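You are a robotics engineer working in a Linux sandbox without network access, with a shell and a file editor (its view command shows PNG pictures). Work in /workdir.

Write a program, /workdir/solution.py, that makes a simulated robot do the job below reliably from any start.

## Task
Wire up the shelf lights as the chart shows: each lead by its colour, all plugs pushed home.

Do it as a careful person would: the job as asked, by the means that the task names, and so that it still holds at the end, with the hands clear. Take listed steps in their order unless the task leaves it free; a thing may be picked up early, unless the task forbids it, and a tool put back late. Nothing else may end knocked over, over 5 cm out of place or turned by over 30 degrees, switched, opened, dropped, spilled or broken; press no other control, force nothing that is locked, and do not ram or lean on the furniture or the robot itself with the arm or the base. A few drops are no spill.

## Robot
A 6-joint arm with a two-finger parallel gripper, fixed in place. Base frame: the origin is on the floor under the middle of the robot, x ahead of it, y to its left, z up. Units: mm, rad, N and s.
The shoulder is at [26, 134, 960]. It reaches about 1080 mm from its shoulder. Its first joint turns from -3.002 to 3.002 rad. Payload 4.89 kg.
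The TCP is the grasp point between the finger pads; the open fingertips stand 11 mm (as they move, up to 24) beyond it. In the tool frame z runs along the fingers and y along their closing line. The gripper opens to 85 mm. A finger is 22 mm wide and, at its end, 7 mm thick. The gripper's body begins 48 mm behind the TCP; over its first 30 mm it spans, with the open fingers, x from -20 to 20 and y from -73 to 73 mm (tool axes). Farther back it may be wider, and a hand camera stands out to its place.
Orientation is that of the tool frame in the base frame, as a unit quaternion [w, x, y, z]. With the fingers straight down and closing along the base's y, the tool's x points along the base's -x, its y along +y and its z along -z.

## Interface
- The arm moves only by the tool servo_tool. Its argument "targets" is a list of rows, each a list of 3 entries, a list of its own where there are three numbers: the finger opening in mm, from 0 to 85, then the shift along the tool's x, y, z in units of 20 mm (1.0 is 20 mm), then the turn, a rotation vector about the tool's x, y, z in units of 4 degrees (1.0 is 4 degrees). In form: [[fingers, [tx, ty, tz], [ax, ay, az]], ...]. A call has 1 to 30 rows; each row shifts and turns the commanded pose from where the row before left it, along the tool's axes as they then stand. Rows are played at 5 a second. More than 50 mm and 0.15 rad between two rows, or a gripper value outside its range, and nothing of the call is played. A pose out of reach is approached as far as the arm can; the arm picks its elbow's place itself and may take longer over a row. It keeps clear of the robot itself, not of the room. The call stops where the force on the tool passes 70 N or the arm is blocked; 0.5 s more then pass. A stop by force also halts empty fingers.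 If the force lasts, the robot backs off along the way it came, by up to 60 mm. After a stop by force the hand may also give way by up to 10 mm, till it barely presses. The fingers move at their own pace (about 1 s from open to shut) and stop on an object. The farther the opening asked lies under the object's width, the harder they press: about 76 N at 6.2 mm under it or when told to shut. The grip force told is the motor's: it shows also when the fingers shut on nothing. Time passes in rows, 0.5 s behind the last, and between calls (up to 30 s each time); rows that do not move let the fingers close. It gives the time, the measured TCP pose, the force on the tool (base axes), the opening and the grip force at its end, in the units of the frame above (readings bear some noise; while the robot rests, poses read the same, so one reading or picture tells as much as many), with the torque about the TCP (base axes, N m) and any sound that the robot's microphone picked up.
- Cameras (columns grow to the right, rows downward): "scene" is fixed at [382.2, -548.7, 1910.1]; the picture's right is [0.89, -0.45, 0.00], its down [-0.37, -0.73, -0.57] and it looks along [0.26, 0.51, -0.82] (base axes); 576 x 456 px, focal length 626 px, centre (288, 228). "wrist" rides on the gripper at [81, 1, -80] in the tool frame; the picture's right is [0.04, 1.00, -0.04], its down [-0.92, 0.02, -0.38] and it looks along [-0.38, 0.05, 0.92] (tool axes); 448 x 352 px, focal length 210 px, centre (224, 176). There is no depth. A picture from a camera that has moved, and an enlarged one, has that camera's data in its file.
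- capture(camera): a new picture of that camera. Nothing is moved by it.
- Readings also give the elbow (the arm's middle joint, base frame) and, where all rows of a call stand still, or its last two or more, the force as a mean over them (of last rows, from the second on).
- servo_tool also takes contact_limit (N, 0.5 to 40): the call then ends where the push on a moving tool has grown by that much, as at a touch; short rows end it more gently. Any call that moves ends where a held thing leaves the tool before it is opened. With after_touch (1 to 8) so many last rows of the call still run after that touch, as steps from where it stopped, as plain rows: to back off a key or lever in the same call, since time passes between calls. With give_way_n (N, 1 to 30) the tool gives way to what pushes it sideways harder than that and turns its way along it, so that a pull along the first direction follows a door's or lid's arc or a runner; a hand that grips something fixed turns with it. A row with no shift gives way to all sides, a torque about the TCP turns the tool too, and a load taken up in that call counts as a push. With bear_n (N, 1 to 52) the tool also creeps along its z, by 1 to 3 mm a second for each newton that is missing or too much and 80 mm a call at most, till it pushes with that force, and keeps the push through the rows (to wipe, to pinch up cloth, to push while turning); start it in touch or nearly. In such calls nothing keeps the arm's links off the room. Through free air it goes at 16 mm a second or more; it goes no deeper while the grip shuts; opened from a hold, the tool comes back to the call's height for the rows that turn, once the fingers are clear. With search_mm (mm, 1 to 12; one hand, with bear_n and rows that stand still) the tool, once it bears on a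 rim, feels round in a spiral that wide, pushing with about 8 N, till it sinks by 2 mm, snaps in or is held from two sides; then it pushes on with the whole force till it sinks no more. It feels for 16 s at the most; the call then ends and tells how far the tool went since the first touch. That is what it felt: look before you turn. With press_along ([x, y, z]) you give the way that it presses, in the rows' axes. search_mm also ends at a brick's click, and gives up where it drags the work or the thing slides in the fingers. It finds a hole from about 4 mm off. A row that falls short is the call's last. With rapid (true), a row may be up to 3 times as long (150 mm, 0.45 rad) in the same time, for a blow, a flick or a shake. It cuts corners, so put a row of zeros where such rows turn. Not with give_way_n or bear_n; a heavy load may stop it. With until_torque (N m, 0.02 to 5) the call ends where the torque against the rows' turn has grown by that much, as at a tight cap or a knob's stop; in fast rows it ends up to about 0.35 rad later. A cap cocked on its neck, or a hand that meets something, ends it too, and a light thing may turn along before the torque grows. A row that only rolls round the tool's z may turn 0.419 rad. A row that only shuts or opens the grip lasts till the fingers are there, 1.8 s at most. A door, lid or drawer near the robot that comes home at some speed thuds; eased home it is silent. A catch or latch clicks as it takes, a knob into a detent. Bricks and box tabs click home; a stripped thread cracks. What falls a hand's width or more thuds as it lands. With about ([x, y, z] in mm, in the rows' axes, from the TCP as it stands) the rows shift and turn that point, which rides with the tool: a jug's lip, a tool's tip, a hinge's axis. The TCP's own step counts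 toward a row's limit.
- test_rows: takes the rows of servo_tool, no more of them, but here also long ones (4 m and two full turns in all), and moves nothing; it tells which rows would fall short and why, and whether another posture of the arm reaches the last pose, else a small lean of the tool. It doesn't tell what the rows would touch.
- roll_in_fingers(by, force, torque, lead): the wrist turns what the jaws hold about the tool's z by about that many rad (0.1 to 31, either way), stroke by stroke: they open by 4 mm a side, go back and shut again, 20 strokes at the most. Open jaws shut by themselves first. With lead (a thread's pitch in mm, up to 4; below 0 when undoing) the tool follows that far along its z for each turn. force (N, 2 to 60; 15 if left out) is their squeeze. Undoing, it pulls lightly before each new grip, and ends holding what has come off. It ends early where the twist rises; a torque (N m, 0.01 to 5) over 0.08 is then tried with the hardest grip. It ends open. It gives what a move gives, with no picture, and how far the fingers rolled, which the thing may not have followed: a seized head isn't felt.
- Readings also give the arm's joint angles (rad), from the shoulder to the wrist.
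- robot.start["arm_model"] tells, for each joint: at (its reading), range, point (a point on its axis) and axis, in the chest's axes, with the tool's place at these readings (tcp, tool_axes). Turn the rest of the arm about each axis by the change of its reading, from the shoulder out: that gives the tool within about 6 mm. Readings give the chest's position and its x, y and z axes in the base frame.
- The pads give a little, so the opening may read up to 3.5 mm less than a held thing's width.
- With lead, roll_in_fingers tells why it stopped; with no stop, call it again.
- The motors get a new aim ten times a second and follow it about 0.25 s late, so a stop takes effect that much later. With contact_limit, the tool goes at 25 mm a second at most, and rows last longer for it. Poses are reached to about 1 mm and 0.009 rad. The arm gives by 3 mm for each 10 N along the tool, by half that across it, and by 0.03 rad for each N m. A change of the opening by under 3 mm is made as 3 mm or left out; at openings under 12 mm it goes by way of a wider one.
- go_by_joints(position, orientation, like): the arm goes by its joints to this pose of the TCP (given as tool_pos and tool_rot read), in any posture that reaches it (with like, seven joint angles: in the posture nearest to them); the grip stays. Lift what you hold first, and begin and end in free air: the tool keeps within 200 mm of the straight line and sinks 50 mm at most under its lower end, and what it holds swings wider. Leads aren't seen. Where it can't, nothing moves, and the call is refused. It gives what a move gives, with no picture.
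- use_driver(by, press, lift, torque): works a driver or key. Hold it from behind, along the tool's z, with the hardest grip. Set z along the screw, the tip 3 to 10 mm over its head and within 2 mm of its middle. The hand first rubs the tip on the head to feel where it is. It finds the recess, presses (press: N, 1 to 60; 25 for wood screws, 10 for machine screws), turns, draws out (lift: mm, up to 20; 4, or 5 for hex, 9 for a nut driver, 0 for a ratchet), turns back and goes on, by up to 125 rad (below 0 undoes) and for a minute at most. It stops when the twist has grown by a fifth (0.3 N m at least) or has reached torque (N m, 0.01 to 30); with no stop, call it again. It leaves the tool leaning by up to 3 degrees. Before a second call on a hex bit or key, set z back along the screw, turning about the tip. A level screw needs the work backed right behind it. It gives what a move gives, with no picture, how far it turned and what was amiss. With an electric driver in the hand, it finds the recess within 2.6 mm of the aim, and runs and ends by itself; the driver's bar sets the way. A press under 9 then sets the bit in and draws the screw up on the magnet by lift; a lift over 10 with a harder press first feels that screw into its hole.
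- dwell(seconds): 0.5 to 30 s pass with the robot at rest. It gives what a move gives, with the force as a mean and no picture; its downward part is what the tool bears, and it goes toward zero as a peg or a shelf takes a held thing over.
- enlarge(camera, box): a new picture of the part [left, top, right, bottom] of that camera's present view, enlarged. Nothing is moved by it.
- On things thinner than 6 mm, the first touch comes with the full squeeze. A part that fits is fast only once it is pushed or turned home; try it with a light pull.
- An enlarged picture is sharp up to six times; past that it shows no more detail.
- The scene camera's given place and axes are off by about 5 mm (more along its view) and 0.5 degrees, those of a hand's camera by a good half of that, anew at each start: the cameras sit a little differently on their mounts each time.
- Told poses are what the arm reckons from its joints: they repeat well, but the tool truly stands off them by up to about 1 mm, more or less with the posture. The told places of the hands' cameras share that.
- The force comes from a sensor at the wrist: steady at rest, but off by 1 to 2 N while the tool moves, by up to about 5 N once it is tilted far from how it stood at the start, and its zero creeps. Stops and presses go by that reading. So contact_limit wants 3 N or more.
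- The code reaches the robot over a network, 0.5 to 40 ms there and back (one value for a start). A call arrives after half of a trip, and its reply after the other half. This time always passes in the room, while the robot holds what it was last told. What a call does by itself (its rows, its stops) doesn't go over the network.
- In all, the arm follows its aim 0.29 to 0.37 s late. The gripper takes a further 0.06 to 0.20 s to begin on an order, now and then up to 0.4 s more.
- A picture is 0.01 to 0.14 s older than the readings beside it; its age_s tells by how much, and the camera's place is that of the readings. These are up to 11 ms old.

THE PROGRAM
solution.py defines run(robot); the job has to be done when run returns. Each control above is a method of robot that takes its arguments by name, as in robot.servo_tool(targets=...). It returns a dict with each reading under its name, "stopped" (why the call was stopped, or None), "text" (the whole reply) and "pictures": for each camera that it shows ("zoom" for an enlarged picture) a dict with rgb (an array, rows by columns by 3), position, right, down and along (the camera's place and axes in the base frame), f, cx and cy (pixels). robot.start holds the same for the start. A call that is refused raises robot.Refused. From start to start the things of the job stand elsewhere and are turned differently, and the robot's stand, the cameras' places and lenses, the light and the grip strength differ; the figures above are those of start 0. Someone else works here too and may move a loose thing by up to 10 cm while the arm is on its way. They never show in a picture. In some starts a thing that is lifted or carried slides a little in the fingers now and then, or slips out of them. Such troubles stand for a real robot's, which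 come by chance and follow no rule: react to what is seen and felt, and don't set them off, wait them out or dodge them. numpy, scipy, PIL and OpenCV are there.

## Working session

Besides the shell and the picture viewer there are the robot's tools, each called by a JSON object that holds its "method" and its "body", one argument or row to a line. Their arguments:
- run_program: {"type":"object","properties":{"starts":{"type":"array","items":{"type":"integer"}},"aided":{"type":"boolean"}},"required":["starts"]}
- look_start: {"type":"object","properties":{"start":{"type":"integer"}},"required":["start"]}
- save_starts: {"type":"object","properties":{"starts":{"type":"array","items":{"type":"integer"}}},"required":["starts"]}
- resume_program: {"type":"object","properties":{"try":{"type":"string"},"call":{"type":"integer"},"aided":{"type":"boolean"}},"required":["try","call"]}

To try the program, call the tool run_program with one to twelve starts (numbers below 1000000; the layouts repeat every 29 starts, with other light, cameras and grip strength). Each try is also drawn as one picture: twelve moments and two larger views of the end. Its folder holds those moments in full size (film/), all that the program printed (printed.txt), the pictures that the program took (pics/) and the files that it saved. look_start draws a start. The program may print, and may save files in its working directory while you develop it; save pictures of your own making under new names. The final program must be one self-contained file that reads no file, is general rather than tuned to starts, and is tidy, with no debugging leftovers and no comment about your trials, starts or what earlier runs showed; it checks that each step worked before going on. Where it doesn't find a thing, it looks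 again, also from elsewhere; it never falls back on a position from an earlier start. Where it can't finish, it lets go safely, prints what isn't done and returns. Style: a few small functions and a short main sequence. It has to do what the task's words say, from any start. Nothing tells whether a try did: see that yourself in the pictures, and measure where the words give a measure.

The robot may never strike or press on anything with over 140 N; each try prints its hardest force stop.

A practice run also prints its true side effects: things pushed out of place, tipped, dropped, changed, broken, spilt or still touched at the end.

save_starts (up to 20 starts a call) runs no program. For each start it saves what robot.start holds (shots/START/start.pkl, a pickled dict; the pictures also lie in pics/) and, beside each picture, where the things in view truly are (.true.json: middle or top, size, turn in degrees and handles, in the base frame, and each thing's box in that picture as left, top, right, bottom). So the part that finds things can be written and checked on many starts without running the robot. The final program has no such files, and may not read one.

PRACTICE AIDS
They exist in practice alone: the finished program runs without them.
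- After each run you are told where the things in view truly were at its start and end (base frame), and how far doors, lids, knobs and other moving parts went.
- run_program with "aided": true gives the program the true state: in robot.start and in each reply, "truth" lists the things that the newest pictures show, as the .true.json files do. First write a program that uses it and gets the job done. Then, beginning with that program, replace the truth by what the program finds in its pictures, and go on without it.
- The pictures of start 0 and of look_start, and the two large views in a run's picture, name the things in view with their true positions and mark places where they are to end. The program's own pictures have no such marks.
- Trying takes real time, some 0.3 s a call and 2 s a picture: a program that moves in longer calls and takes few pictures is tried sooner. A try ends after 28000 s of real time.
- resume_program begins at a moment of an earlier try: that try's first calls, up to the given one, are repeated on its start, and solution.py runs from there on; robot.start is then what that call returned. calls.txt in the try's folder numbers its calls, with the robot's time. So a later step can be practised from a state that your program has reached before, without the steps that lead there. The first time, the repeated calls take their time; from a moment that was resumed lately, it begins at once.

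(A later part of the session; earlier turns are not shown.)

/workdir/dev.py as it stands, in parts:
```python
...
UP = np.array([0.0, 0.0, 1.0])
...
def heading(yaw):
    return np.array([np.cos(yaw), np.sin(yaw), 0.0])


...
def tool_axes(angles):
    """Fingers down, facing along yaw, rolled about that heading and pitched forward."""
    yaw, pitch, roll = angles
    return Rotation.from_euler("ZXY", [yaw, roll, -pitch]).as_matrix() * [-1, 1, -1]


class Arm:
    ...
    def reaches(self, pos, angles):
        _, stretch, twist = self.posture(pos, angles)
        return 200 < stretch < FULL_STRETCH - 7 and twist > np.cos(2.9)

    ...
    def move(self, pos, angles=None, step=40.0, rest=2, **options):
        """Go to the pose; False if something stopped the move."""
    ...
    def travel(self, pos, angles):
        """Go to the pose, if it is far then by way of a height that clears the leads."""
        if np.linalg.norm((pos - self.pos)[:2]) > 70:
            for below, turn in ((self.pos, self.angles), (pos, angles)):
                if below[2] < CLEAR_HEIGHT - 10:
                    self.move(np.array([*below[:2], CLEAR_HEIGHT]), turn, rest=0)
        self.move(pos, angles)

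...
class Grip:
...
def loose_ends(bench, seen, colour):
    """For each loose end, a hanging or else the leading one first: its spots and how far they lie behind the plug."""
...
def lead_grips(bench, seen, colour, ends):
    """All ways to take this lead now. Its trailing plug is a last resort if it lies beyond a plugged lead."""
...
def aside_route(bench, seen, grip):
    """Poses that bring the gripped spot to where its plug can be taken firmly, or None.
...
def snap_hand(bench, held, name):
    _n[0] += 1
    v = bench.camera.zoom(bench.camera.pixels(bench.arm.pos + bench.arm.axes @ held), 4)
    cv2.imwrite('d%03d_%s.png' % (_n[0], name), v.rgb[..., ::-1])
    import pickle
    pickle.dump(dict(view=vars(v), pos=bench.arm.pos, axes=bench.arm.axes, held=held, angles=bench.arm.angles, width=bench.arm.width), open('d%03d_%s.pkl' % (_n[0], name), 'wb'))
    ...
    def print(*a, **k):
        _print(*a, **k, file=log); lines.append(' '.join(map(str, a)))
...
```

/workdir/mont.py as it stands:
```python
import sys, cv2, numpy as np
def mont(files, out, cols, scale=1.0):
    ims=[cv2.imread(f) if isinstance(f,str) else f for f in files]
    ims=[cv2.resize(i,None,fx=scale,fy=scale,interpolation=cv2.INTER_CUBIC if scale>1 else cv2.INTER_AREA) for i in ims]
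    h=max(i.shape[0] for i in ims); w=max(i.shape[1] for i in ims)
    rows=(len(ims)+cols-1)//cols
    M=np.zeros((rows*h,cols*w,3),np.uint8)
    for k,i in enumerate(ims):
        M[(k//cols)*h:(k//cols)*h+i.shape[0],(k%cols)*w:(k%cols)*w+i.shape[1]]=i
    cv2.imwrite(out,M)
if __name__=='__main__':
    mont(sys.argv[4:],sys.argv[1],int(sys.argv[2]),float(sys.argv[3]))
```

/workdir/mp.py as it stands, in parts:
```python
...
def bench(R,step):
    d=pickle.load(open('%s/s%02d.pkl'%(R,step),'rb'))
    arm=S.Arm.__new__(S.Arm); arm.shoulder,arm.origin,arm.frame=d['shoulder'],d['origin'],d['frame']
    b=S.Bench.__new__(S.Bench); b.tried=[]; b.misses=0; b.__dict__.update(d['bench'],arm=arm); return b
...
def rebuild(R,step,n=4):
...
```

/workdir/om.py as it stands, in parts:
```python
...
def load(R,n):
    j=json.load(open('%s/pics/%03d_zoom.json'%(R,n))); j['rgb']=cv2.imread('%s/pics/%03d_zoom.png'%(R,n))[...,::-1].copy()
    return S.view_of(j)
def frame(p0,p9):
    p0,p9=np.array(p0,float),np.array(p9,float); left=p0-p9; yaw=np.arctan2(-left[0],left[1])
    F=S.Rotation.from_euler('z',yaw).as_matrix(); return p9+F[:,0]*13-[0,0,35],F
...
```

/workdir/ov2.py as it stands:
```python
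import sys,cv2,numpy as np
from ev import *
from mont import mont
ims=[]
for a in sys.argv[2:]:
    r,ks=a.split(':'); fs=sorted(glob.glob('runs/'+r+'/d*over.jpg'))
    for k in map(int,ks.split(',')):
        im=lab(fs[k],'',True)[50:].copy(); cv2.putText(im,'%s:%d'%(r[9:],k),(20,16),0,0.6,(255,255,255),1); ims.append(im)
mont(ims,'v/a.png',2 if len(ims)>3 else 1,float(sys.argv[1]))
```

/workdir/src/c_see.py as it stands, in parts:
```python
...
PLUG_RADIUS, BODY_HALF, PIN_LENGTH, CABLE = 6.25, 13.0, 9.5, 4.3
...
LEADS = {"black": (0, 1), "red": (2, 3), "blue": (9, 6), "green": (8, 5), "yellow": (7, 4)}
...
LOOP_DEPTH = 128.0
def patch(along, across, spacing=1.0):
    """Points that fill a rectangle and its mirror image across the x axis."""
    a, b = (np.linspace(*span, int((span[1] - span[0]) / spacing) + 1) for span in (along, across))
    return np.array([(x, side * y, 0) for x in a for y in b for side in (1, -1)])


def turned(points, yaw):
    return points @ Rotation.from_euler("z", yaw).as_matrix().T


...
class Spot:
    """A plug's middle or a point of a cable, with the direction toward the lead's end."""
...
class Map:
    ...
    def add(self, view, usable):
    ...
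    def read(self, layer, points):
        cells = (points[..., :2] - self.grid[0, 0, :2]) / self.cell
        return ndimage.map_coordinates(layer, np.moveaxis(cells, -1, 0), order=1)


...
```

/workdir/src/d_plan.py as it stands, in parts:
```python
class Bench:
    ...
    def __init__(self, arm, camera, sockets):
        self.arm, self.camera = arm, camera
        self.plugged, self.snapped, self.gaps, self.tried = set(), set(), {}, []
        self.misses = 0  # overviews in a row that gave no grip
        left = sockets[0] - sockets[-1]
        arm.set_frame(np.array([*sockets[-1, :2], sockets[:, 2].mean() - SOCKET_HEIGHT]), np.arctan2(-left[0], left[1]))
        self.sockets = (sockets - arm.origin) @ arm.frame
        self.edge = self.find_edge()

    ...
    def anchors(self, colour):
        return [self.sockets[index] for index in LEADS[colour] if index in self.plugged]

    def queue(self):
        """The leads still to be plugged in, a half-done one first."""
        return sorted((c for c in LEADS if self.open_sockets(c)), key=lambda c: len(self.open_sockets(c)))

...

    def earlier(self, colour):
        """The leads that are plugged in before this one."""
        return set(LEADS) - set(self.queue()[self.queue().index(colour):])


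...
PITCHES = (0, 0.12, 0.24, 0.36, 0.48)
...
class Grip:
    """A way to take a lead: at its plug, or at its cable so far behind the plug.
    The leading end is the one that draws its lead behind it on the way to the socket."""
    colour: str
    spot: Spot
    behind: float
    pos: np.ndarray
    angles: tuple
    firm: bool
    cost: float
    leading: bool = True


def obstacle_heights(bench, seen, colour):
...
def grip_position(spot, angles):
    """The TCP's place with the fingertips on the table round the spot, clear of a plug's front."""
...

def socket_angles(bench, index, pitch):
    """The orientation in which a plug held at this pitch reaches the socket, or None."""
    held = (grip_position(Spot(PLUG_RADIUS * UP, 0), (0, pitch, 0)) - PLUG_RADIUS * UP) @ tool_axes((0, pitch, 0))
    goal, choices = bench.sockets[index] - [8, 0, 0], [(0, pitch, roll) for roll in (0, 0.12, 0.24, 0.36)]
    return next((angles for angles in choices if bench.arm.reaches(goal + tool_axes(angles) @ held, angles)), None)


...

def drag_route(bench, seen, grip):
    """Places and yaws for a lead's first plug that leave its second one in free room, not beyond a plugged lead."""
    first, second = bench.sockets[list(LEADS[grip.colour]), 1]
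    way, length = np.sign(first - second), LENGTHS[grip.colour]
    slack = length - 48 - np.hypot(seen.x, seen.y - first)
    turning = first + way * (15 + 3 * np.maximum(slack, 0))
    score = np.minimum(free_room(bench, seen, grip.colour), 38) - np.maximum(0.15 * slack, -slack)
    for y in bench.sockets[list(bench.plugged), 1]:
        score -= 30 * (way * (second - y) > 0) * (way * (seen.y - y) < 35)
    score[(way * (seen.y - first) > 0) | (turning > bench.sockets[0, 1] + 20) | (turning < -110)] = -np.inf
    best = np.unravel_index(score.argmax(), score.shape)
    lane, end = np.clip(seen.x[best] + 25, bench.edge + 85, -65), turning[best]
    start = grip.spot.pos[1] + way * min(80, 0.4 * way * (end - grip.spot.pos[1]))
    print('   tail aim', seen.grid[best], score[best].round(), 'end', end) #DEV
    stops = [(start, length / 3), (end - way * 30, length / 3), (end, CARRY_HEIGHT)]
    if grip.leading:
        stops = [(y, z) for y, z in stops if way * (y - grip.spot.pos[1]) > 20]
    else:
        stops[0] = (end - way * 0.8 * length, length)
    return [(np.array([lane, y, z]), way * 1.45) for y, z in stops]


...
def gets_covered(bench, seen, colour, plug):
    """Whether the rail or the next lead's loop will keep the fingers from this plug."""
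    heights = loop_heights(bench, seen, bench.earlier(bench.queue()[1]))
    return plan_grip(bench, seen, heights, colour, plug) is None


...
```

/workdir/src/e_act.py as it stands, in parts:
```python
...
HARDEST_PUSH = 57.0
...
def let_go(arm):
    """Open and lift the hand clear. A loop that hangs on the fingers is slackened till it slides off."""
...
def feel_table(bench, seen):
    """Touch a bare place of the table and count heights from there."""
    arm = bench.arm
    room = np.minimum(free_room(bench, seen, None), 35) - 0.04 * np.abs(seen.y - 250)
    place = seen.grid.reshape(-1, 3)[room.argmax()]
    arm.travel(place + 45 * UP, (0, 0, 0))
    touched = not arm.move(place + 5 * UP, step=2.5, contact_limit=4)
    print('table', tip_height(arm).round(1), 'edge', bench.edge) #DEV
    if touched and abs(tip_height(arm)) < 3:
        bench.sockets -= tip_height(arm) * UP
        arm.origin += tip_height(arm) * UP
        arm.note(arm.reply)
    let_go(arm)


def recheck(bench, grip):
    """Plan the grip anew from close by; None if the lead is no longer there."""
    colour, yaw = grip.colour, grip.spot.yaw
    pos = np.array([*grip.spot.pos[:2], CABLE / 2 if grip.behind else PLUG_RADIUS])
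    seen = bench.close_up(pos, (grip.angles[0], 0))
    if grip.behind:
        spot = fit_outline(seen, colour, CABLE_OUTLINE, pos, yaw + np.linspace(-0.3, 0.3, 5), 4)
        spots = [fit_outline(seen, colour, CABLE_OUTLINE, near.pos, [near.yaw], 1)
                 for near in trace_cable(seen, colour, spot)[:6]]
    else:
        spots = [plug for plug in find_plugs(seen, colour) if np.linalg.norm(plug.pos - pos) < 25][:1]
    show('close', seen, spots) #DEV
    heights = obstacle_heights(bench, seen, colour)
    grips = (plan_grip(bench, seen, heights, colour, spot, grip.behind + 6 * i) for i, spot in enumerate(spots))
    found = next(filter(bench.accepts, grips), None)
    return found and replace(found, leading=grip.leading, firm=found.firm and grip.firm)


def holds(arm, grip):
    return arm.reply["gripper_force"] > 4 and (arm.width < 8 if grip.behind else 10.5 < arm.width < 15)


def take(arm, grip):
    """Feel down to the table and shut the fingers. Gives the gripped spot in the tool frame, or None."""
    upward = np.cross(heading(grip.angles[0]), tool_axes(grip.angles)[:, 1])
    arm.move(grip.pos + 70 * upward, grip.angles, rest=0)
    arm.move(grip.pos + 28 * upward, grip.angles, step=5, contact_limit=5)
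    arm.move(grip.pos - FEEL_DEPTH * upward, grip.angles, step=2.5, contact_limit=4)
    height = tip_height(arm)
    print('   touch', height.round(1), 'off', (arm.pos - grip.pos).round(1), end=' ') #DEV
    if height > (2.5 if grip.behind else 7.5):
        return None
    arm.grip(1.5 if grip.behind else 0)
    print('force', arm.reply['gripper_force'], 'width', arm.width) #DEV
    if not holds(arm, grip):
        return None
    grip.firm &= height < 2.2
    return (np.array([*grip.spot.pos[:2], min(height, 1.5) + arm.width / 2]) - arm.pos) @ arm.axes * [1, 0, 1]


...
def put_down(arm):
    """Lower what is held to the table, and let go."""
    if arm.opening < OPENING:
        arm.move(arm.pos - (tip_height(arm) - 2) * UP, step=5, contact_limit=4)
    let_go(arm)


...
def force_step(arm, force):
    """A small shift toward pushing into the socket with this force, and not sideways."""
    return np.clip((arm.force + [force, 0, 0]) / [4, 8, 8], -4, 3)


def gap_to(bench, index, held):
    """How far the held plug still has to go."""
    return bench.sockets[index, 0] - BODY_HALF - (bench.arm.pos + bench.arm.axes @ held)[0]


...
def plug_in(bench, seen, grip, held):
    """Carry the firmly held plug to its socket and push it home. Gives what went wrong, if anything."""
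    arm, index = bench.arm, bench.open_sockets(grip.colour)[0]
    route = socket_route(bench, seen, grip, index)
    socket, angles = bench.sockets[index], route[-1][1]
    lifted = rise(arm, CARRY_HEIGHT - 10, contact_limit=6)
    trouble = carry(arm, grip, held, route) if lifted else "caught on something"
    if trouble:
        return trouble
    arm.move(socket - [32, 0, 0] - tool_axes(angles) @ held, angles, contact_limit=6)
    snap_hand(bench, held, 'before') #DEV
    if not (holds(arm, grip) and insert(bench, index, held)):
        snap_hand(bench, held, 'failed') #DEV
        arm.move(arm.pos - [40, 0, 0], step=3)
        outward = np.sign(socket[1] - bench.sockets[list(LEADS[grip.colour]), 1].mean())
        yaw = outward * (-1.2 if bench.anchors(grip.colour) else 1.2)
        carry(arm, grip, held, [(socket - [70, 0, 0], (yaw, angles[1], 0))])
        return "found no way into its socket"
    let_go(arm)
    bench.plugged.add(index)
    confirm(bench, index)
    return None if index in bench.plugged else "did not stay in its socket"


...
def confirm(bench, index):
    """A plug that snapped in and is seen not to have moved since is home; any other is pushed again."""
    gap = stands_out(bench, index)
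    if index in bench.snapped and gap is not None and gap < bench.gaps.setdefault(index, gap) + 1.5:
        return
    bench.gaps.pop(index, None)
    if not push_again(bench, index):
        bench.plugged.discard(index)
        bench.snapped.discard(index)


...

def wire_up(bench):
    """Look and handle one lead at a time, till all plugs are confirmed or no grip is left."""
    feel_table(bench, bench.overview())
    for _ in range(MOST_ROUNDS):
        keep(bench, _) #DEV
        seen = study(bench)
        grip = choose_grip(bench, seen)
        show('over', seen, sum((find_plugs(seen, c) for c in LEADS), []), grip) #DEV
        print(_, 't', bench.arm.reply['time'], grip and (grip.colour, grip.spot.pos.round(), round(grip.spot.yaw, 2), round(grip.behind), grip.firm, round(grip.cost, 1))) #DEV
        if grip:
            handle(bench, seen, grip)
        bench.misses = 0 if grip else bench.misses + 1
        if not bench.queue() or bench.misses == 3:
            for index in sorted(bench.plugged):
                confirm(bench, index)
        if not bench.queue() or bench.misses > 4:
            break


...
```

View /workdir/v/a.png

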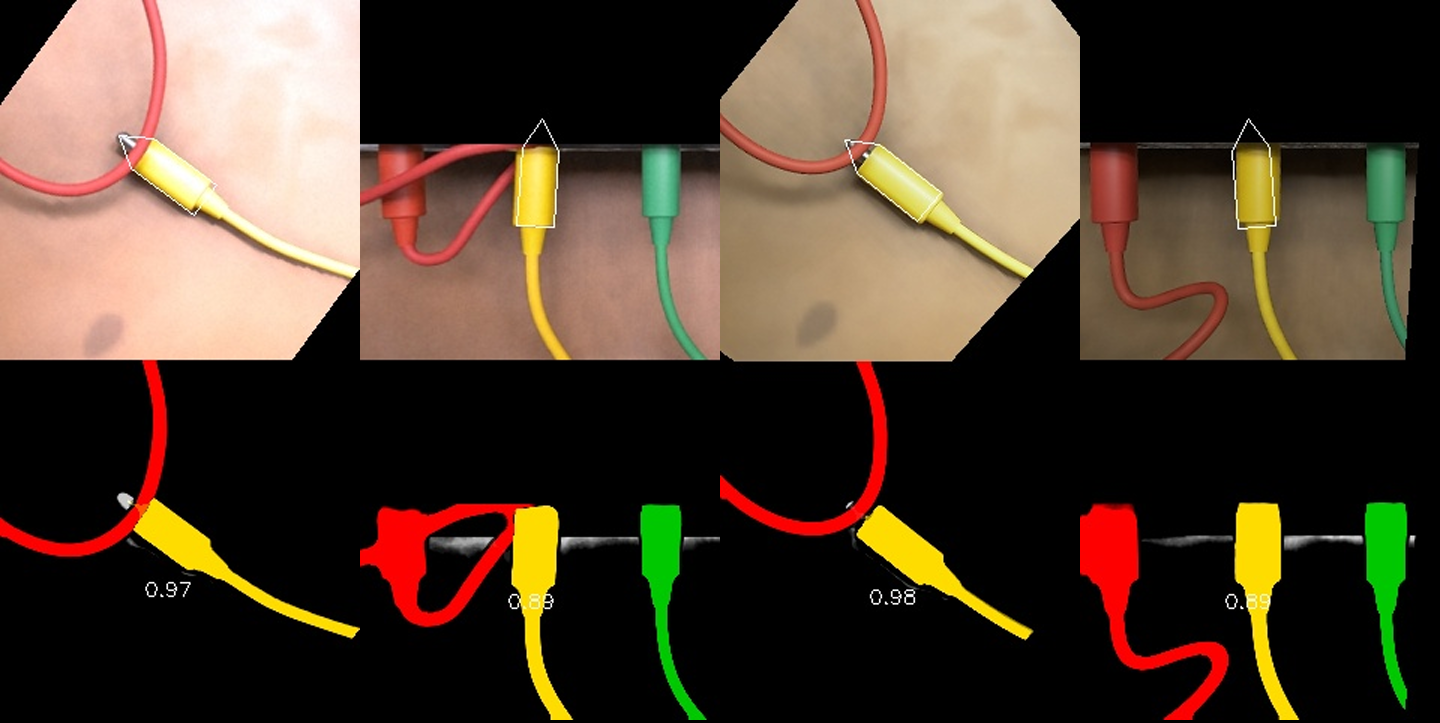

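```bash
cd /workdir && python3 ov2.py 0.72 042_start5806:15,16 046_start8709:11,12 049_start8717:8,9 049_start8727:10,11 052_start310016:13,14 049_start8725:11,12 042_start5811:8,9; python3 - <<'EOF'
import pickle,numpy as np
rows=pickle.load(open('v/tails.pkl','rb'))
way=lambda c:1 if c in('black','red') else -1
print('hoisted'); 
for r in rows:
    if r[4] and way(r[2])*(r[3][1]-r[4][1])<0: print(*r)
print('short')
L=[(way(r[2])*(r[5][1]-r[4][1]),r) for r in rows if r[4]]
for t,r in sorted(L):
    if t<230: print(t,r[0][9:],*r[2:8])
EOF
```

```text
hoisted
042_start2910 30 blue [-142.0, 877.0] [-151.0, 448.0] [-79.0, 386.0] None 29 0.1
042_start5811 8 green [-150.0, 364.0] [-22.0, 32.0] [-153.0, 410.0] [-127.0, 434.0] 1 4.2
short
-378.0 5811 green [-150.0, 364.0] [-22.0, 32.0] [-153.0, 410.0] [-127.0, 434.0] 1
-225.0 8724 green [-141.0, -212.0] [-135.0, 182.0] [-76.0, 407.0] [-130.0, 351.0] 2
-19.0 8719 green [-128.0, 30.0] [-31.0, 382.0] [-94.0, 401.0] [-49.0, 366.0] 1
-13.0 8701 green [-81.0, -17.0] [-55.0, 385.0] [-93.0, 398.0] [-45.0, 389.0] 1
8.0 8703 green [-155.0, 70.0] [-66.0, 419.0] [-126.0, 411.0] [-62.0, 425.0] 2
13.0 8727 green [-135.0, 24.0] [-104.0, 424.0] [-153.0, 411.0] [-103.0, 425.0] 1
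27.0 8708 green [-194.0, 181.0] [-8.0, 440.0] [-153.0, 413.0] [-11.0, 374.0] 2
27.0 310018 green [-170.0, 208.0] [-8.0, 440.0] [-152.0, 413.0] [-10.0, 398.0] 90
40.0 8728 green [-148.0, 81.0] [-171.0, 448.0] [-155.0, 408.0] [-173.0, 418.0] 1
46.0 310016 red [-83.0, 499.0] [-191.0, 308.0] [-145.0, 354.0] [-197.0, 393.0] 1
52.0 8722 green [-144.0, 60.0] [-107.0, 465.0] [-152.0, 413.0] [-118.0, 425.0] 1
53.0 2910 green [-138.0, 82.0] [-130.0, 464.0] [-153.0, 411.0] [-139.0, 420.0] 1
55.0 5812 green [-31.0, 114.0] [-90.0, 466.0] [-130.0, 411.0] [-115.0, 429.0] 1
57.0 2910 green [-137.0, 85.0] [-128.0, 468.0] [-153.0, 411.0] [-132.0, 421.0] 3
60.0 310020 green [-137.0, 89.0] [-123.0, 471.0] [-153.0, 411.0] [-127.0, 426.0] 1
62.0 2910 blue [-142.0, 877.0] [-151.0, 448.0] [-79.0, 386.0] None 29
63.0 310016 green [-172.0, 127.0] [-200.0, 474.0] [-153.0, 411.0] [-194.0, 412.0] 1
70.0 5804 green [-74.0, 96.0] [-137.0, 483.0] [-152.0, 413.0] [-127.0, 444.0] 1
75.0 2005 green [-68.0, 89.0] [-136.0, 465.0] [-152.0, 390.0] [-129.0, 435.0] 2
79.0 5804 green [-79.0, 109.0] [-144.0, 492.0] [-152.0, 413.0] [-134.0, 440.0] 1
80.0 8717 green [-83.0, 114.0] [-15.0, 491.0] [-152.0, 411.0] [-27.0, 418.0] 2
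81.0 5821 green [-87.0, 120.0] [-30.0, 492.0] [-153.0, 411.0] [-48.0, 427.0] 1
81.0 8725 green [-76.0, 90.0] [-43.0, 492.0] [-153.0, 411.0] [-50.0, 430.0] 2
85.0 11606 green [-168.0, 146.0] [-183.0, 496.0] [-153.0, 411.0] [-175.0, 426.0] 1
87.0 8705 green [-86.0, 117.0] [-117.0, 495.0] [-155.0, 408.0] [-111.0, 440.0] 2
88.0 5806 green [-168.0, 125.0] [-183.0, 499.0] [-153.0, 411.0] [-176.0, 413.0] 1
92.0 8718 green [-70.0, 113.0] [-177.0, 503.0] [-152.0, 411.0] [-174.0, 419.0] 1
109.0 5815 green [-73.0, 122.0] [-146.0, 521.0] [-153.0, 412.0] [-130.0, 443.0] 1
114.0 310010 green [-66.0, 180.0] [-129.0, 525.0] [-153.0, 411.0] [-115.0, 441.0] 2
124.0 310019 green [-76.0, 209.0] [-144.0, 533.0] [-152.0, 409.0] [-127.0, 439.0] 2
139.0 8713 green [-95.0, 199.0] [-173.0, 547.0] [-86.0, 408.0] [-166.0, 432.0] 2
143.0 8709 green [-75.0, 148.0] [-63.0, 554.0] [-153.0, 411.0] [-40.0, 430.0] 4
159.0 8726 green [-86.0, 170.0] [-122.0, 568.0] [-154.0, 409.0] [-88.0, 440.0] 2
167.0 8714 green [-82.0, 191.0] [-70.0, 580.0] [-151.0, 413.0] None 2
168.0 8727 yellow [-73.0, 229.0] [-104.0, 579.0] [-153.0, 411.0] [-31.0, 464.0] 2
173.0 11614 green [-75.0, 210.0] [-68.0, 586.0] [-153.0, 413.0] [-91.0, 437.0] 3
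176.0 5823 green [-67.0, 197.0] [-132.0, 589.0] [-152.0, 413.0] [-110.0, 443.0] 2
179.0 310016 yellow [-50.0, 243.0] [-60.0, 590.0] [-153.0, 411.0] [-19.0, 417.0] 9
200.0 310017 green [-133.0, 216.0] [-160.0, 608.0] [-154.0, 408.0] [-148.0, 421.0] 1
201.0 11606 yellow [-49.0, 268.0] [-54.0, 612.0] [-153.0, 411.0] [-52.0, 438.0] 2
206.0 5807 green [-141.0, 226.0] [-162.0, 614.0] [-154.0, 408.0] [-150.0, 425.0] 1
206.0 8716 green [-153.0, 221.0] [-110.0, 620.0] [-151.0, 414.0] [-137.0, 435.0] 1
207.0 5806 yellow [-52.0, 263.0] [-53.0, 618.0] [-153.0, 411.0] [-34.0, 470.0] 2
210.0 5812 yellow [-109.0, 293.0] [-35.0, 621.0] [-153.0, 411.0] [-95.0, 381.0] 1
215.0 11602 blue [-149.0, 179.0] [-154.0, 603.0] [-68.0, 388.0] [-165.0, 383.0] 2
225.0 5802 red [-47.0, 384.0] [-93.0, 115.0] [-67.0, 340.0] [-85.0, 329.0] 2
225.0 8713 yellow [-94.0, 354.0] [-21.0, 637.0] [-153.0, 412.0] [-109.0, 422.0] 1
```

View /workdir/v/a.png

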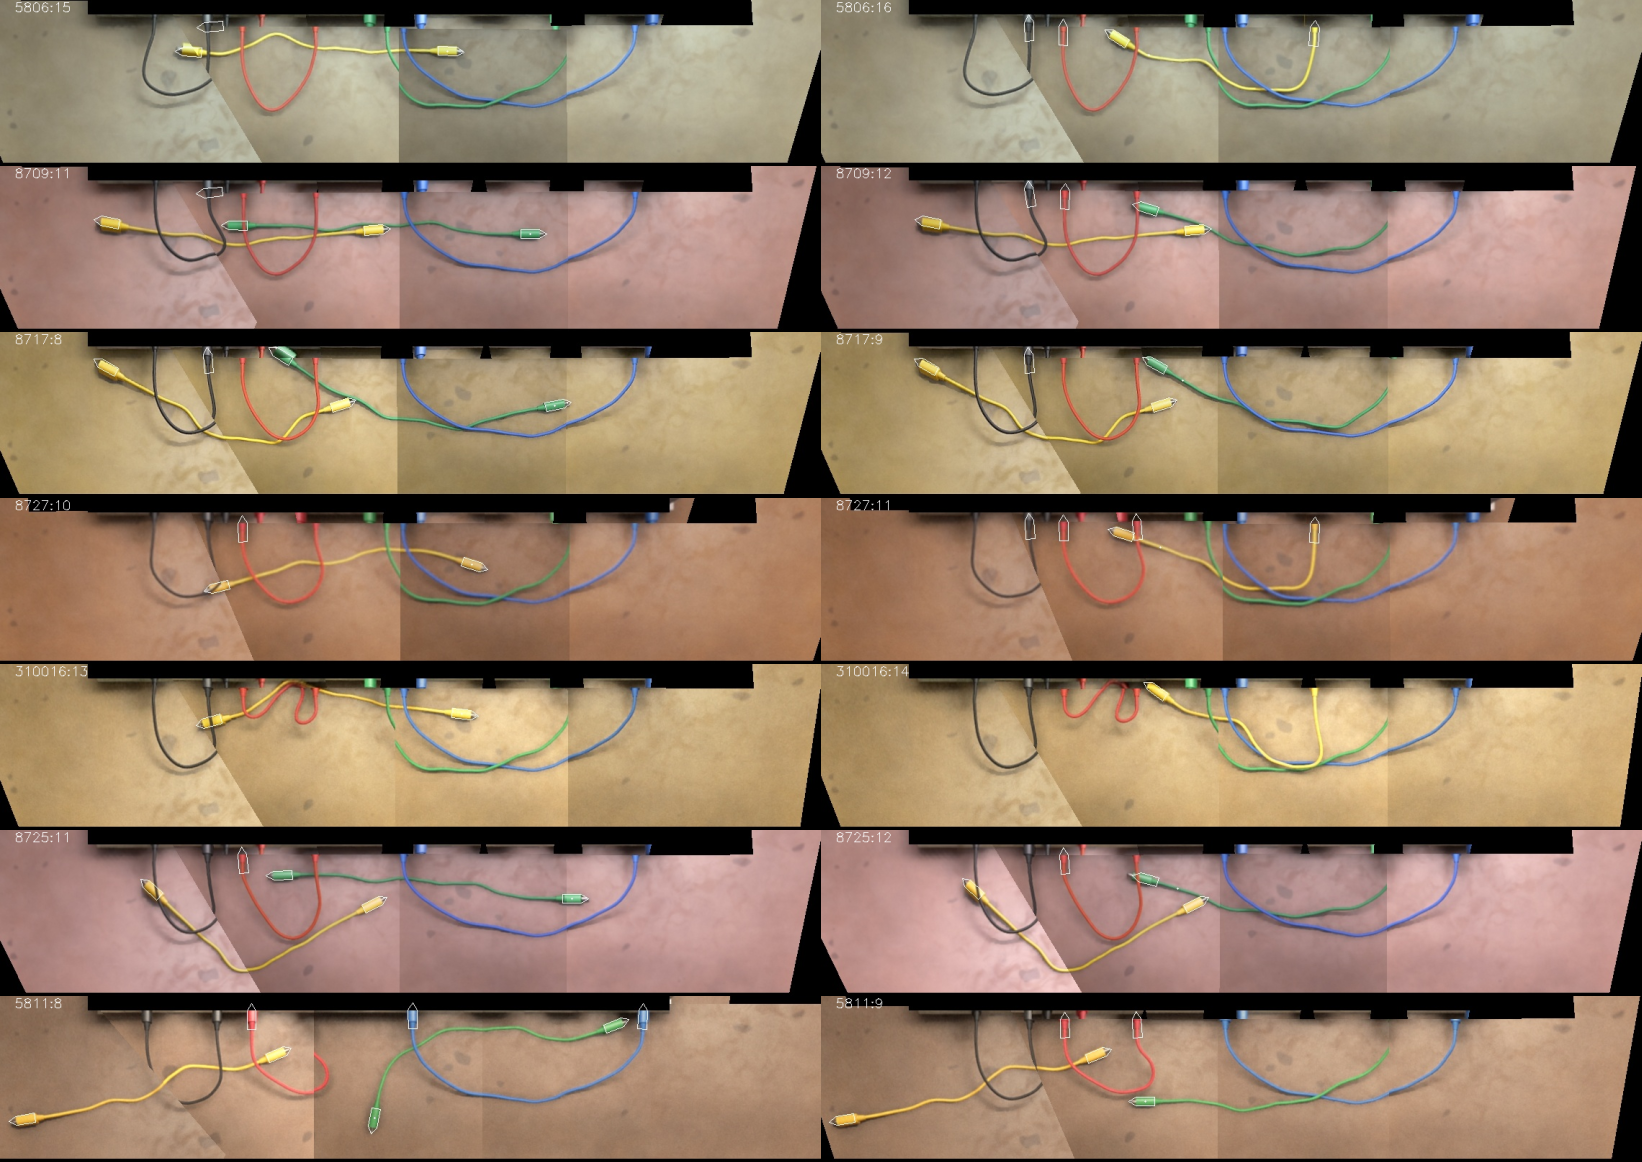

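```bash
cd /workdir && grep -E "^[0-9]+ t|aside|FAILED" runs/052_start310019/log.txt | cut -c1-100; grep -E "^[0-9]+ t|aside|FAILED" runs/052_start310016/log.txt | cut -c1-100; python3 ov2.py 0.6 052_start310019:1,2,3,4,5,6,7,8,9,10 052_start310016:7,8,9,10
```

```text
0 t 92.0 ('black', array([-42., 259.,   5.]), 1.56, 0, True, 0.3)
1 t 178.7 ('black', array([-122.,  456.,    5.]), 4.6, 0, True, 0.7)
   aside [-154.  510.   30.] 4.64  
2 t 224.7 ('black', array([-154.,  510.,    5.]), 4.92, 0, True, 0.0)
3 t 286.3 ('red', array([-84., 219.,   5.]), 1.79, 0, True, 0.0)
4 t 363.3 ('red', array([-124.,  331.,    5.]), 5.0, 0, True, 0.0)
5 t 424.1 ('blue', array([-179.,  255.,    5.]), 4.96, 0, True, 0.0)
6 t 499.7 ('blue', array([-129.,  378.,    5.]), 1.45, 0, True, 0.0)
7 t 560.5 None
8 t 573.6 ('green', array([-36., 517.,   5.]), 1.58, 0, False, 5.7)
   aside [-124.  430.   30.] 1.57  
   FAILED caught on something
9 t 633.4 ('green', array([-46., 259.,   5.]), 5.35, 100, False, 1.4)
   aside [-94. 270.  16.] 5.62  
10 t 681.7 ('green', array([-50., 227.,   5.]), 5.33, 138, False, 1.7)
   aside [-104.  260.   16.] 5.71  
11 t 732.7 ('green', array([-44., 181.,   5.]), 5.41, 42, False, 1.2)
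   aside [-114.  240.   16.] 5.53  
12 t 785.5 ('green', array([-76., 209.,   5.]), 5.71, 0, True, 0.0)
13 t 861.3 ('green', array([-128.,  399.,    5.]), 1.63, 42, False, 1.2)
   aside [-144.  320.   16.] 1.42  
14 t 905.1 ('green', array([-135.,  367.,    5.]), 1.17, 0, True, 0.0)
15 t 970.9 ('yellow', array([-69., 366.,   5.]), 4.71, 0, True, 0.0)
16 t 1056.5 ('yellow', array([-107.,  408.,    5.]), 0.69, 0, True, 0.0)
0 t 79.1 ('red', array([-49., -10.,   5.]), 1.07, 174, False, -1.1)
   aside [-115. -100.   16.] 0.79  
1 t 124.2 ('black', array([-56.,  91.,   5.]), 1.32, 0, True, 0.3)
2 t 210.4 ('red', array([-113.,  513.,    5.]), 1.05, 174, False, -1.1)
   FAILED could not be gripped
3 t 232.8 ('red', array([-112.,  513.,    5.]), 1.05, 174, False, 0.1)
   FAILED could not be gripped
4 t 253.7 ('black', array([-131.,  445.,    5.]), 4.55, 0, True, 0.7)
   aside [-145.  530.   30.] 4.49  
5 t 299.7 ('red', array([-105.,  606.,    5.]), 0.86, 126, False, -1.4)
   aside [-85. 380.  16.] 1.55  
6 t 351.4 ('black', array([-168.,  480.,    5.]), 4.6, 0, True, 0.0)
7 t 412.7 ('red', array([-83., 499.,   5.]), 1.55, 0, True, 0.0)
8 t 478.1 ('red', array([-197.,  393.,    5.]), 5.03, 0, True, 0.0)
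9 t 538.1 ('blue', array([-173.,  310.,    5.]), 4.79, 0, True, 0.0)
10 t 616.4 ('blue', array([-90., 386.,   5.]), 1.57, 0, True, 0.0)
11 t 674.3 ('green', array([-172.,  127.,    5.]), 4.11, 0, True, 0.0)
12 t 741.4 ('green', array([-194.,  412.,    5.]), 1.68, 0, True, 0.0)
13 t 801.9 ('yellow', array([-50., 243.,   5.]), 4.6, 0, True, 0.0)
14 t 877.4 None
15 t 890.6 ('yellow', array([-104.,  266.,    5.]), 0.83, 180, False, 3.9)
   FAILED could not be gripped
16 t 916.9 ('yellow', array([-42., 382.,   5.]), 1.1, 42, False, 1.7)
   FAILED could not be gripped
17 t 938.7 None
18 t 951.4 ('yellow', array([-105.,  266.,    5.]), 0.8, 180, False, 5.1)
   FAILED could not be gripped
19 t 978.9 None
20 t 992.0 None
21 t 1002.4 ('yellow', array([-56., 328.,   5.]), 1.43, 96, False, 1.5)
   aside [-105.  320.   16.] 1.07  
22 t 1044.9 ('yellow', array([-29., 398.,   5.]), 0.91, 0, True, 0.4)
```

View /workdir/v/a.png

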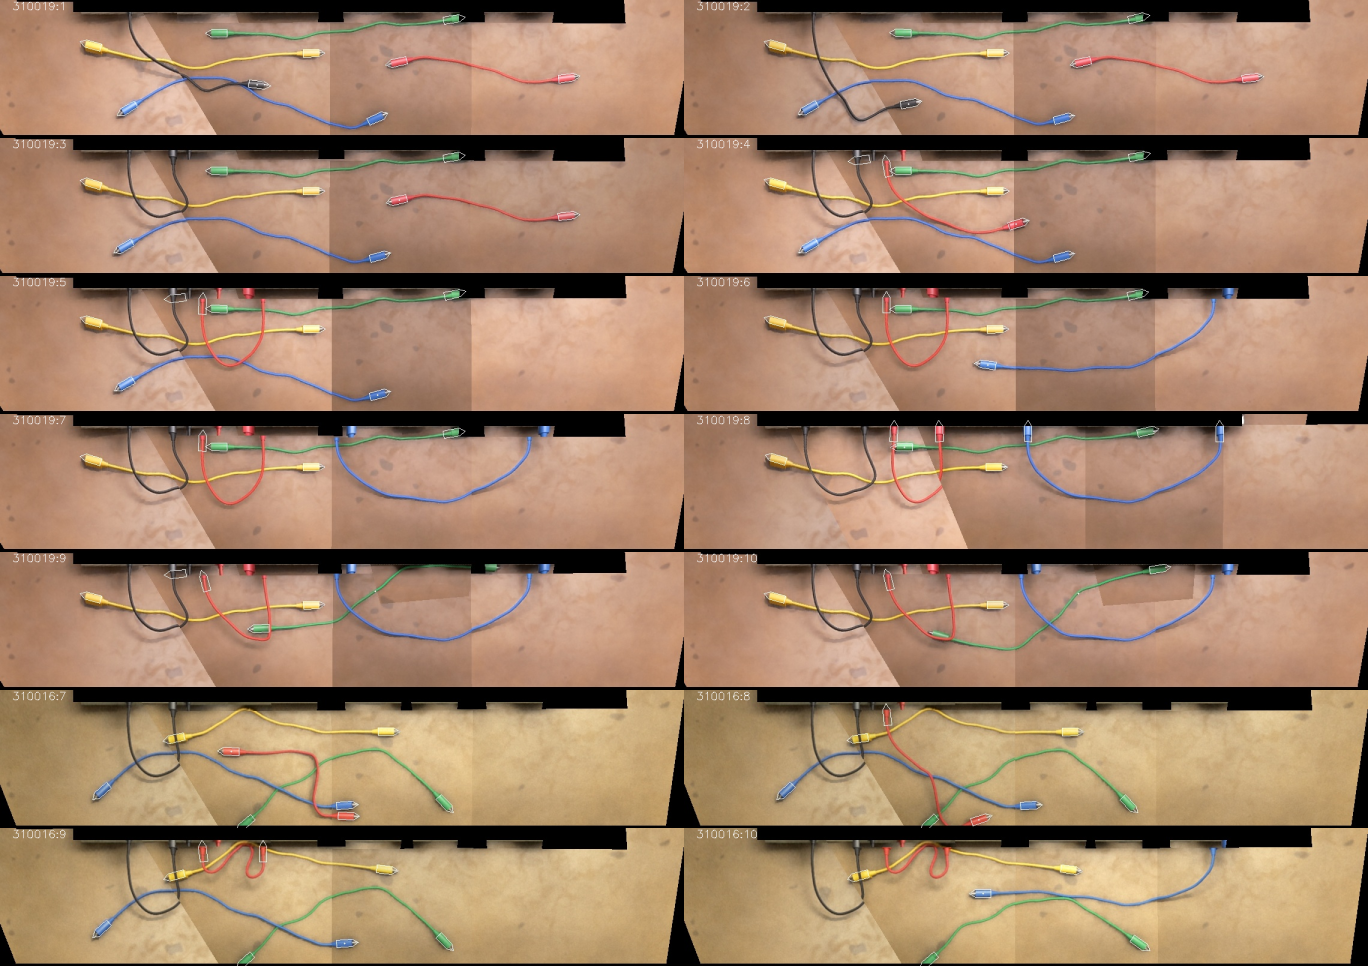

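```bash
cd /workdir && cat > q1.py <<'EOF'
from mp import *
for k in (3,5,7):
    b,m=rebuild('runs/052_start310019',k)
    ends=S.loose_ends(b,m,'green'); print(k,[(e[0][0].pos,round(e[0][0].score,2),len(e)) for e in ends])
    print([(int(bh),int(s.pos[0]),round(s.score,1)) for s,bh in ends[0][::3]])
    for g in S.lead_grips(b,m,'green',ends):
        r=S.aside_route(b,m,g)
        print('  ',g.leading,g.behind,g.spot.pos,np.round(g.angles,2),round(g.cost,1),r and r[-1][0])
EOF
python3 q1.py
```

```text
3 [(array([-12.7, 132.2,   5. ]), 0.75, 37), (array([-35.2, 519. ,   5. ]), 0.89, 37)]
[(0, -12, 0.8), (36, -17, 1.5), (54, -19, 1.5), (72, -20, 1.5), (90, -20, 1.5), (108, -19, 1.5), (126, -21, 1.5), (144, -25, 1.5), (162, -29, 1.5), (180, -31, 1.5), (198, -32, 1.5), (216, -34, 1.5), (234, -38, 1.5)]
   False 0.0 [-35.2 519.    5. ] [ 1.6  0.  -0.2] 3.7 [-124.  360.   30.]
5 [(array([-11.3, 130.9,   5. ]), 0.73, 37), (array([-35.3, 519. ,   5. ]), 0.88, 37)]
[(0, -11, 0.7), (36, -18, 1.5), (54, -20, 1.5), (72, -21, 1.5), (90, -20, 1.5), (108, -19, 1.5), (126, -20, 1.5), (144, -25, 1.5), (162, -29, 1.5), (180, -31, 1.5), (198, -33, 1.5), (216, -34, 1.5), (234, -38, 1.5)]
7 [(array([-12.5, 132.2,   5. ]), 0.74, 37), (array([-35.2, 519. ,   5. ]), 0.89, 37)]
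[(0, -12, 0.7), (36, -18, 1.5), (54, -19, 1.5), (72, -20, 1.5), (90, -20, 1.5), (108, -18, 1.5), (126, -20, 1.5), (144, -24, 1.5), (162, -29, 1.5), (180, -31, 1.0), (198, -32, 1.3), (216, -34, 1.5), (234, -38, 1.5)]
   False 0.0 [-35.2 519.    5. ] [ 1.6  0.5 -0.2] 5.9 [-124.  430.   30.]
```

```bash
cd /workdir && cat ed.py | head -20; python3 - <<'EOF'
def sub(f,a,b):
    s=open(f).read(); assert s.count(a)==1,(f,a,s.count(a)); open(f,'w').write(s.replace(a,b))
C,D,E='src/c_see.py','src/d_plan.py','src/e_act.py'
sub(C,"""        self.misses = 0  # overviews in a row that gave no grip
""","""        self.misses = 0  # rounds in a row that gave no grip
        self.stalls = 0  # rounds in a row that put no plug in
""")
sub(C,'''    def earlier(self, colour):''','''    def stuck(self):
        """Whether it is time to give up on the loose end of a half-done lead as it lies."""
        return self.anchors(self.queue()[0]) and (self.stalls > 6 or self.misses == 3)

    def earlier(self, colour):''')
sub(D,'''def socket_angles(bench, index, pitch):
    """The orientation in which a plug held at this pitch reaches the socket, or None."""
    held = (grip_position(Spot(PLUG_RADIUS * UP, 0), (0, pitch, 0)) - PLUG_RADIUS * UP) @ tool_axes((0, pitch, 0))
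    goal, choices = bench.sockets[index] - [8, 0, 0], [(0, pitch, roll) for roll in (0, 0.12, 0.24, 0.36)]
    return next((angles for angles in choices if bench.arm.reaches(goal + tool_axes(angles) @ held, angles)), None)
''','''def held_plug(pitch):
    """Where the middle of a plug gripped at this pitch lies in the tool frame."""
    return (PLUG_RADIUS * UP - grip_position(Spot(PLUG_RADIUS * UP, 0), (0, pitch, 0))) @ tool_axes((0, pitch, 0))


def socket_angles(bench, index, *pitches):
    """The first orientation in which a plug held at one of these pitches reaches the socket, or None."""
    goal, choices = bench.sockets[index] - [8, 0, 0], product([0], pitches, (0, 0.12, 0.24, 0.36))
    return next((angles for angles in choices
                 if bench.arm.reaches(goal - tool_axes(angles) @ held_plug(angles[1]), angles)), None)
''')
sub(D,'''def drag_route(bench, seen, grip):
    """Places and yaws for a lead's first plug that leave its second one in free room, not beyond a plugged lead."""
''','''def runs_under(bench, seen, grip):
    """Whether the gripped lead has to pass a plug between its own two sockets and is not seen well before it."""
    first, second = bench.sockets[list(LEADS[grip.colour]), 1]
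    clear = seen.y[(seen.layers[grip.colour] > 0.6) & (seen.x < -110)]
    return any((y - first) * (y - second) < 0 and (y - grip.spot.pos[1]) * (y - second) < 0
               and not np.any(np.abs(clear - y) < 5) for y in bench.sockets[list(bench.plugged), 1])


def drag_route(bench, seen, grip):
    """Places and yaws for a lead's first plug that leave its second one in free room, not beyond a plugged lead.
    A lead that runs under a finished loop is first drawn out and lifted clear."""
''')
sub(D,'''    if grip.leading:
        stops = [(y, z) for y, z in stops if way * (y - grip.spot.pos[1]) > 20]
    else:
        stops[0] = (end - way * 0.8 * length, length)
''','''    if grip.leading and not runs_under(bench, seen, grip):
        stops = [(y, z) for y, z in stops if way * (y - grip.spot.pos[1]) > 20]
    else:
        print('   HOIST') #DEV
        stops[:1] = [(end + way * 40, length)] * grip.leading + [(end - way * 0.8 * length, length)]
''')
sub(D,'''        urgent = rank and ends and gets_covered(bench, seen, colour, ends[0][0][0]) \\
            and sum(old.colour == colour for old in bench.tried) < 4
        for grip in lead_grips(bench, seen, colour, ends):
            if urgent and grip.leading:
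                grips.append(replace(grip, firm=False, cost=grip.cost - 3))
''','''        early = rank and sum(old.colour == colour for old in bench.tried) < 4
        urgent = [early and gets_covered(bench, seen, colour, spot) for (spot, _), *_ in ends]
        for grip in lead_grips(bench, seen, colour, ends):
            if urgent[0] and (grip.leading or urgent[1]):
                grips.append(replace(grip, firm=False, cost=grip.cost - (3 if grip.leading else 4.5)))
''')
sub(D,'''    firm: bool
    cost: float
    leading: bool = True
''','''    firm: bool
    cost: float
    leading: bool = True
    pin_covered: bool = False
''')
sub(E,'''    return found and replace(found, leading=grip.leading, firm=found.firm and grip.firm)
''','''    if found is None:
        return None
    pin = found.spot.pos + turned(patch((BODY_HALF - 3, BODY_HALF + PIN_LENGTH + 3), (0, 2)), found.spot.yaw)
    covered = any(seen.read(seen.layers[other], pin).mean() > 0.1 for other in set(LEADS) - {colour})
    return replace(found, leading=grip.leading, firm=found.firm and grip.firm, pin_covered=covered and not grip.behind)
''')
sub(E,'''    return (np.array([*grip.spot.pos[:2], min(height, 1.5) + arm.width / 2]) - arm.pos) @ arm.axes * [1, 0, 1]
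''','''    held = (np.array([*grip.spot.pos[:2], min(height, 1.5) + arm.width / 2]) - arm.pos) @ arm.axes * [1, 0, 1]
    if grip.pin_covered:  # or the pin would carry the other lead along to the socket
        print('   BACKOFF') #DEV
        arm.move(arm.pos - 20 * heading(grip.spot.yaw) + 2 * UP, step=4, rest=0, contact_limit=6)
    return held
''')
sub(E,'''    bench.plugged.add(index)
''','''    bench.plugged.add(index)
    bench.stalls = 0
''')
sub(E,'''    arm = bench.arm
    angles = next(filter(None, (socket_angles(bench, index, pitch) for pitch in PITCHES)))
''','''    arm, angles = bench.arm, socket_angles(bench, index, *PITCHES)
''')
sub(E,'''def wire_up(bench):''','''def replug(bench, seen):
    """Pull the half-done lead out, lift it clear and plug it in again, which lays its loose end out anew.
    False if it did not come out."""
    arm, colour = bench.arm, bench.queue()[0]
    index = next(index for index in LEADS[colour] if index in bench.plugged)
    socket, angles = bench.sockets[index], socket_angles(bench, index, *PITCHES)
    axes, held = tool_axes(angles), held_plug(angles[1])
    pos = socket - [BODY_HALF, 0, 0] - axes @ held
    grip = Grip(colour, Spot(socket - [LOOP_DEPTH, 0, 0], 0), 0, pos, angles, firm=True, cost=0, leading=False)
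    print(f"The loose plug of the {colour} lead cannot be taken; laying the lead out anew.")
    bench.stalls = 0
    arm.travel(pos - 50 * axes[:, 2], angles)
    if arm.move(pos, angles, step=5, contact_limit=5):
        arm.grip(0)
    for _ in range(15):
        if holds(arm, grip) and gap_to(bench, index, held) < PIN_LENGTH + 8:
            arm.move(arm.pos + force_step(arm, -HARDEST_PUSH), step=1.5)
            print('      pull', round(gap_to(bench, index, held), 1), arm.force.round(1), arm.width) #DEV
    out = holds(arm, grip) and gap_to(bench, index, held) > PIN_LENGTH and arm.force[0] < 10
    snap_hand(bench, held, 'pulled') #DEV
    if out:
        bench.unplug(index)
        plug_in(bench, seen, grip, held)
        put_down(arm)
    else:
        let_go(arm)
    return out


def wire_up(bench):''')
sub(C,'''    def queue(self):''','''    def unplug(self, index):
        self.plugged.discard(index)
        self.snapped.discard(index)

    def queue(self):''')
sub(E,'''        bench.plugged.discard(index)
        bench.snapped.discard(index)
''','''        bench.unplug(index)
''')
EOF
sed -n '/^def wire_up/,/^def run/p' src/e_act.py
```

```text
import re
def sub(f,a,b,n=1):
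    s=open(f).read(); assert s.count(a)>=1,(f,a)
    if n==1: assert s.count(a)==1,(f,a)
    open(f,'w').write(s.replace(a,b))
def func(f,name,new):
    s=open(f).read()
    i=s.index('\ndef %s('%name)+1
    m=re.search(r'\n\n\n',s[i:]); j=i+m.start()+1 if m else len(s)
    open(f,'w').write(s[:i]+new.lstrip('\n')+s[j:] if new else s[:i]+s[j+2:])
A,B,C,D,E=['src/'+n+'.py' for n in ('a_base','b_survey','c_see','d_plan','e_act')]
def wire_up(bench):
    """Look and handle one lead at a time, till all plugs are confirmed or no grip is left."""
    feel_table(bench, bench.overview())
    for _ in range(MOST_ROUNDS):
        keep(bench, _) #DEV
        seen = study(bench)
        grip = choose_grip(bench, seen)
        show('over', seen, sum((find_plugs(seen, c) for c in LEADS), []), grip) #DEV
        print(_, 't', bench.arm.reply['time'], grip and (grip.colour, grip.spot.pos.round(), round(grip.spot.yaw, 2), round(grip.behind), grip.firm, round(grip.cost, 1))) #DEV
        if grip:
            handle(bench, seen, grip)
        bench.misses = 0 if grip else bench.misses + 1
        if not bench.queue() or bench.misses == 3:
            for index in sorted(bench.plugged):
                confirm(bench, index)
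        if not bench.queue() or bench.misses > 4:
            break


def run(robot):Traceback (most recent call last):
  File "<stdin>", line 4, in <module>
  File "<stdin>", line 2, in sub
AssertionError: ('src/c_see.py', '        self.misses = 0  # overviews in a row that gave no grip\n', 0)
```

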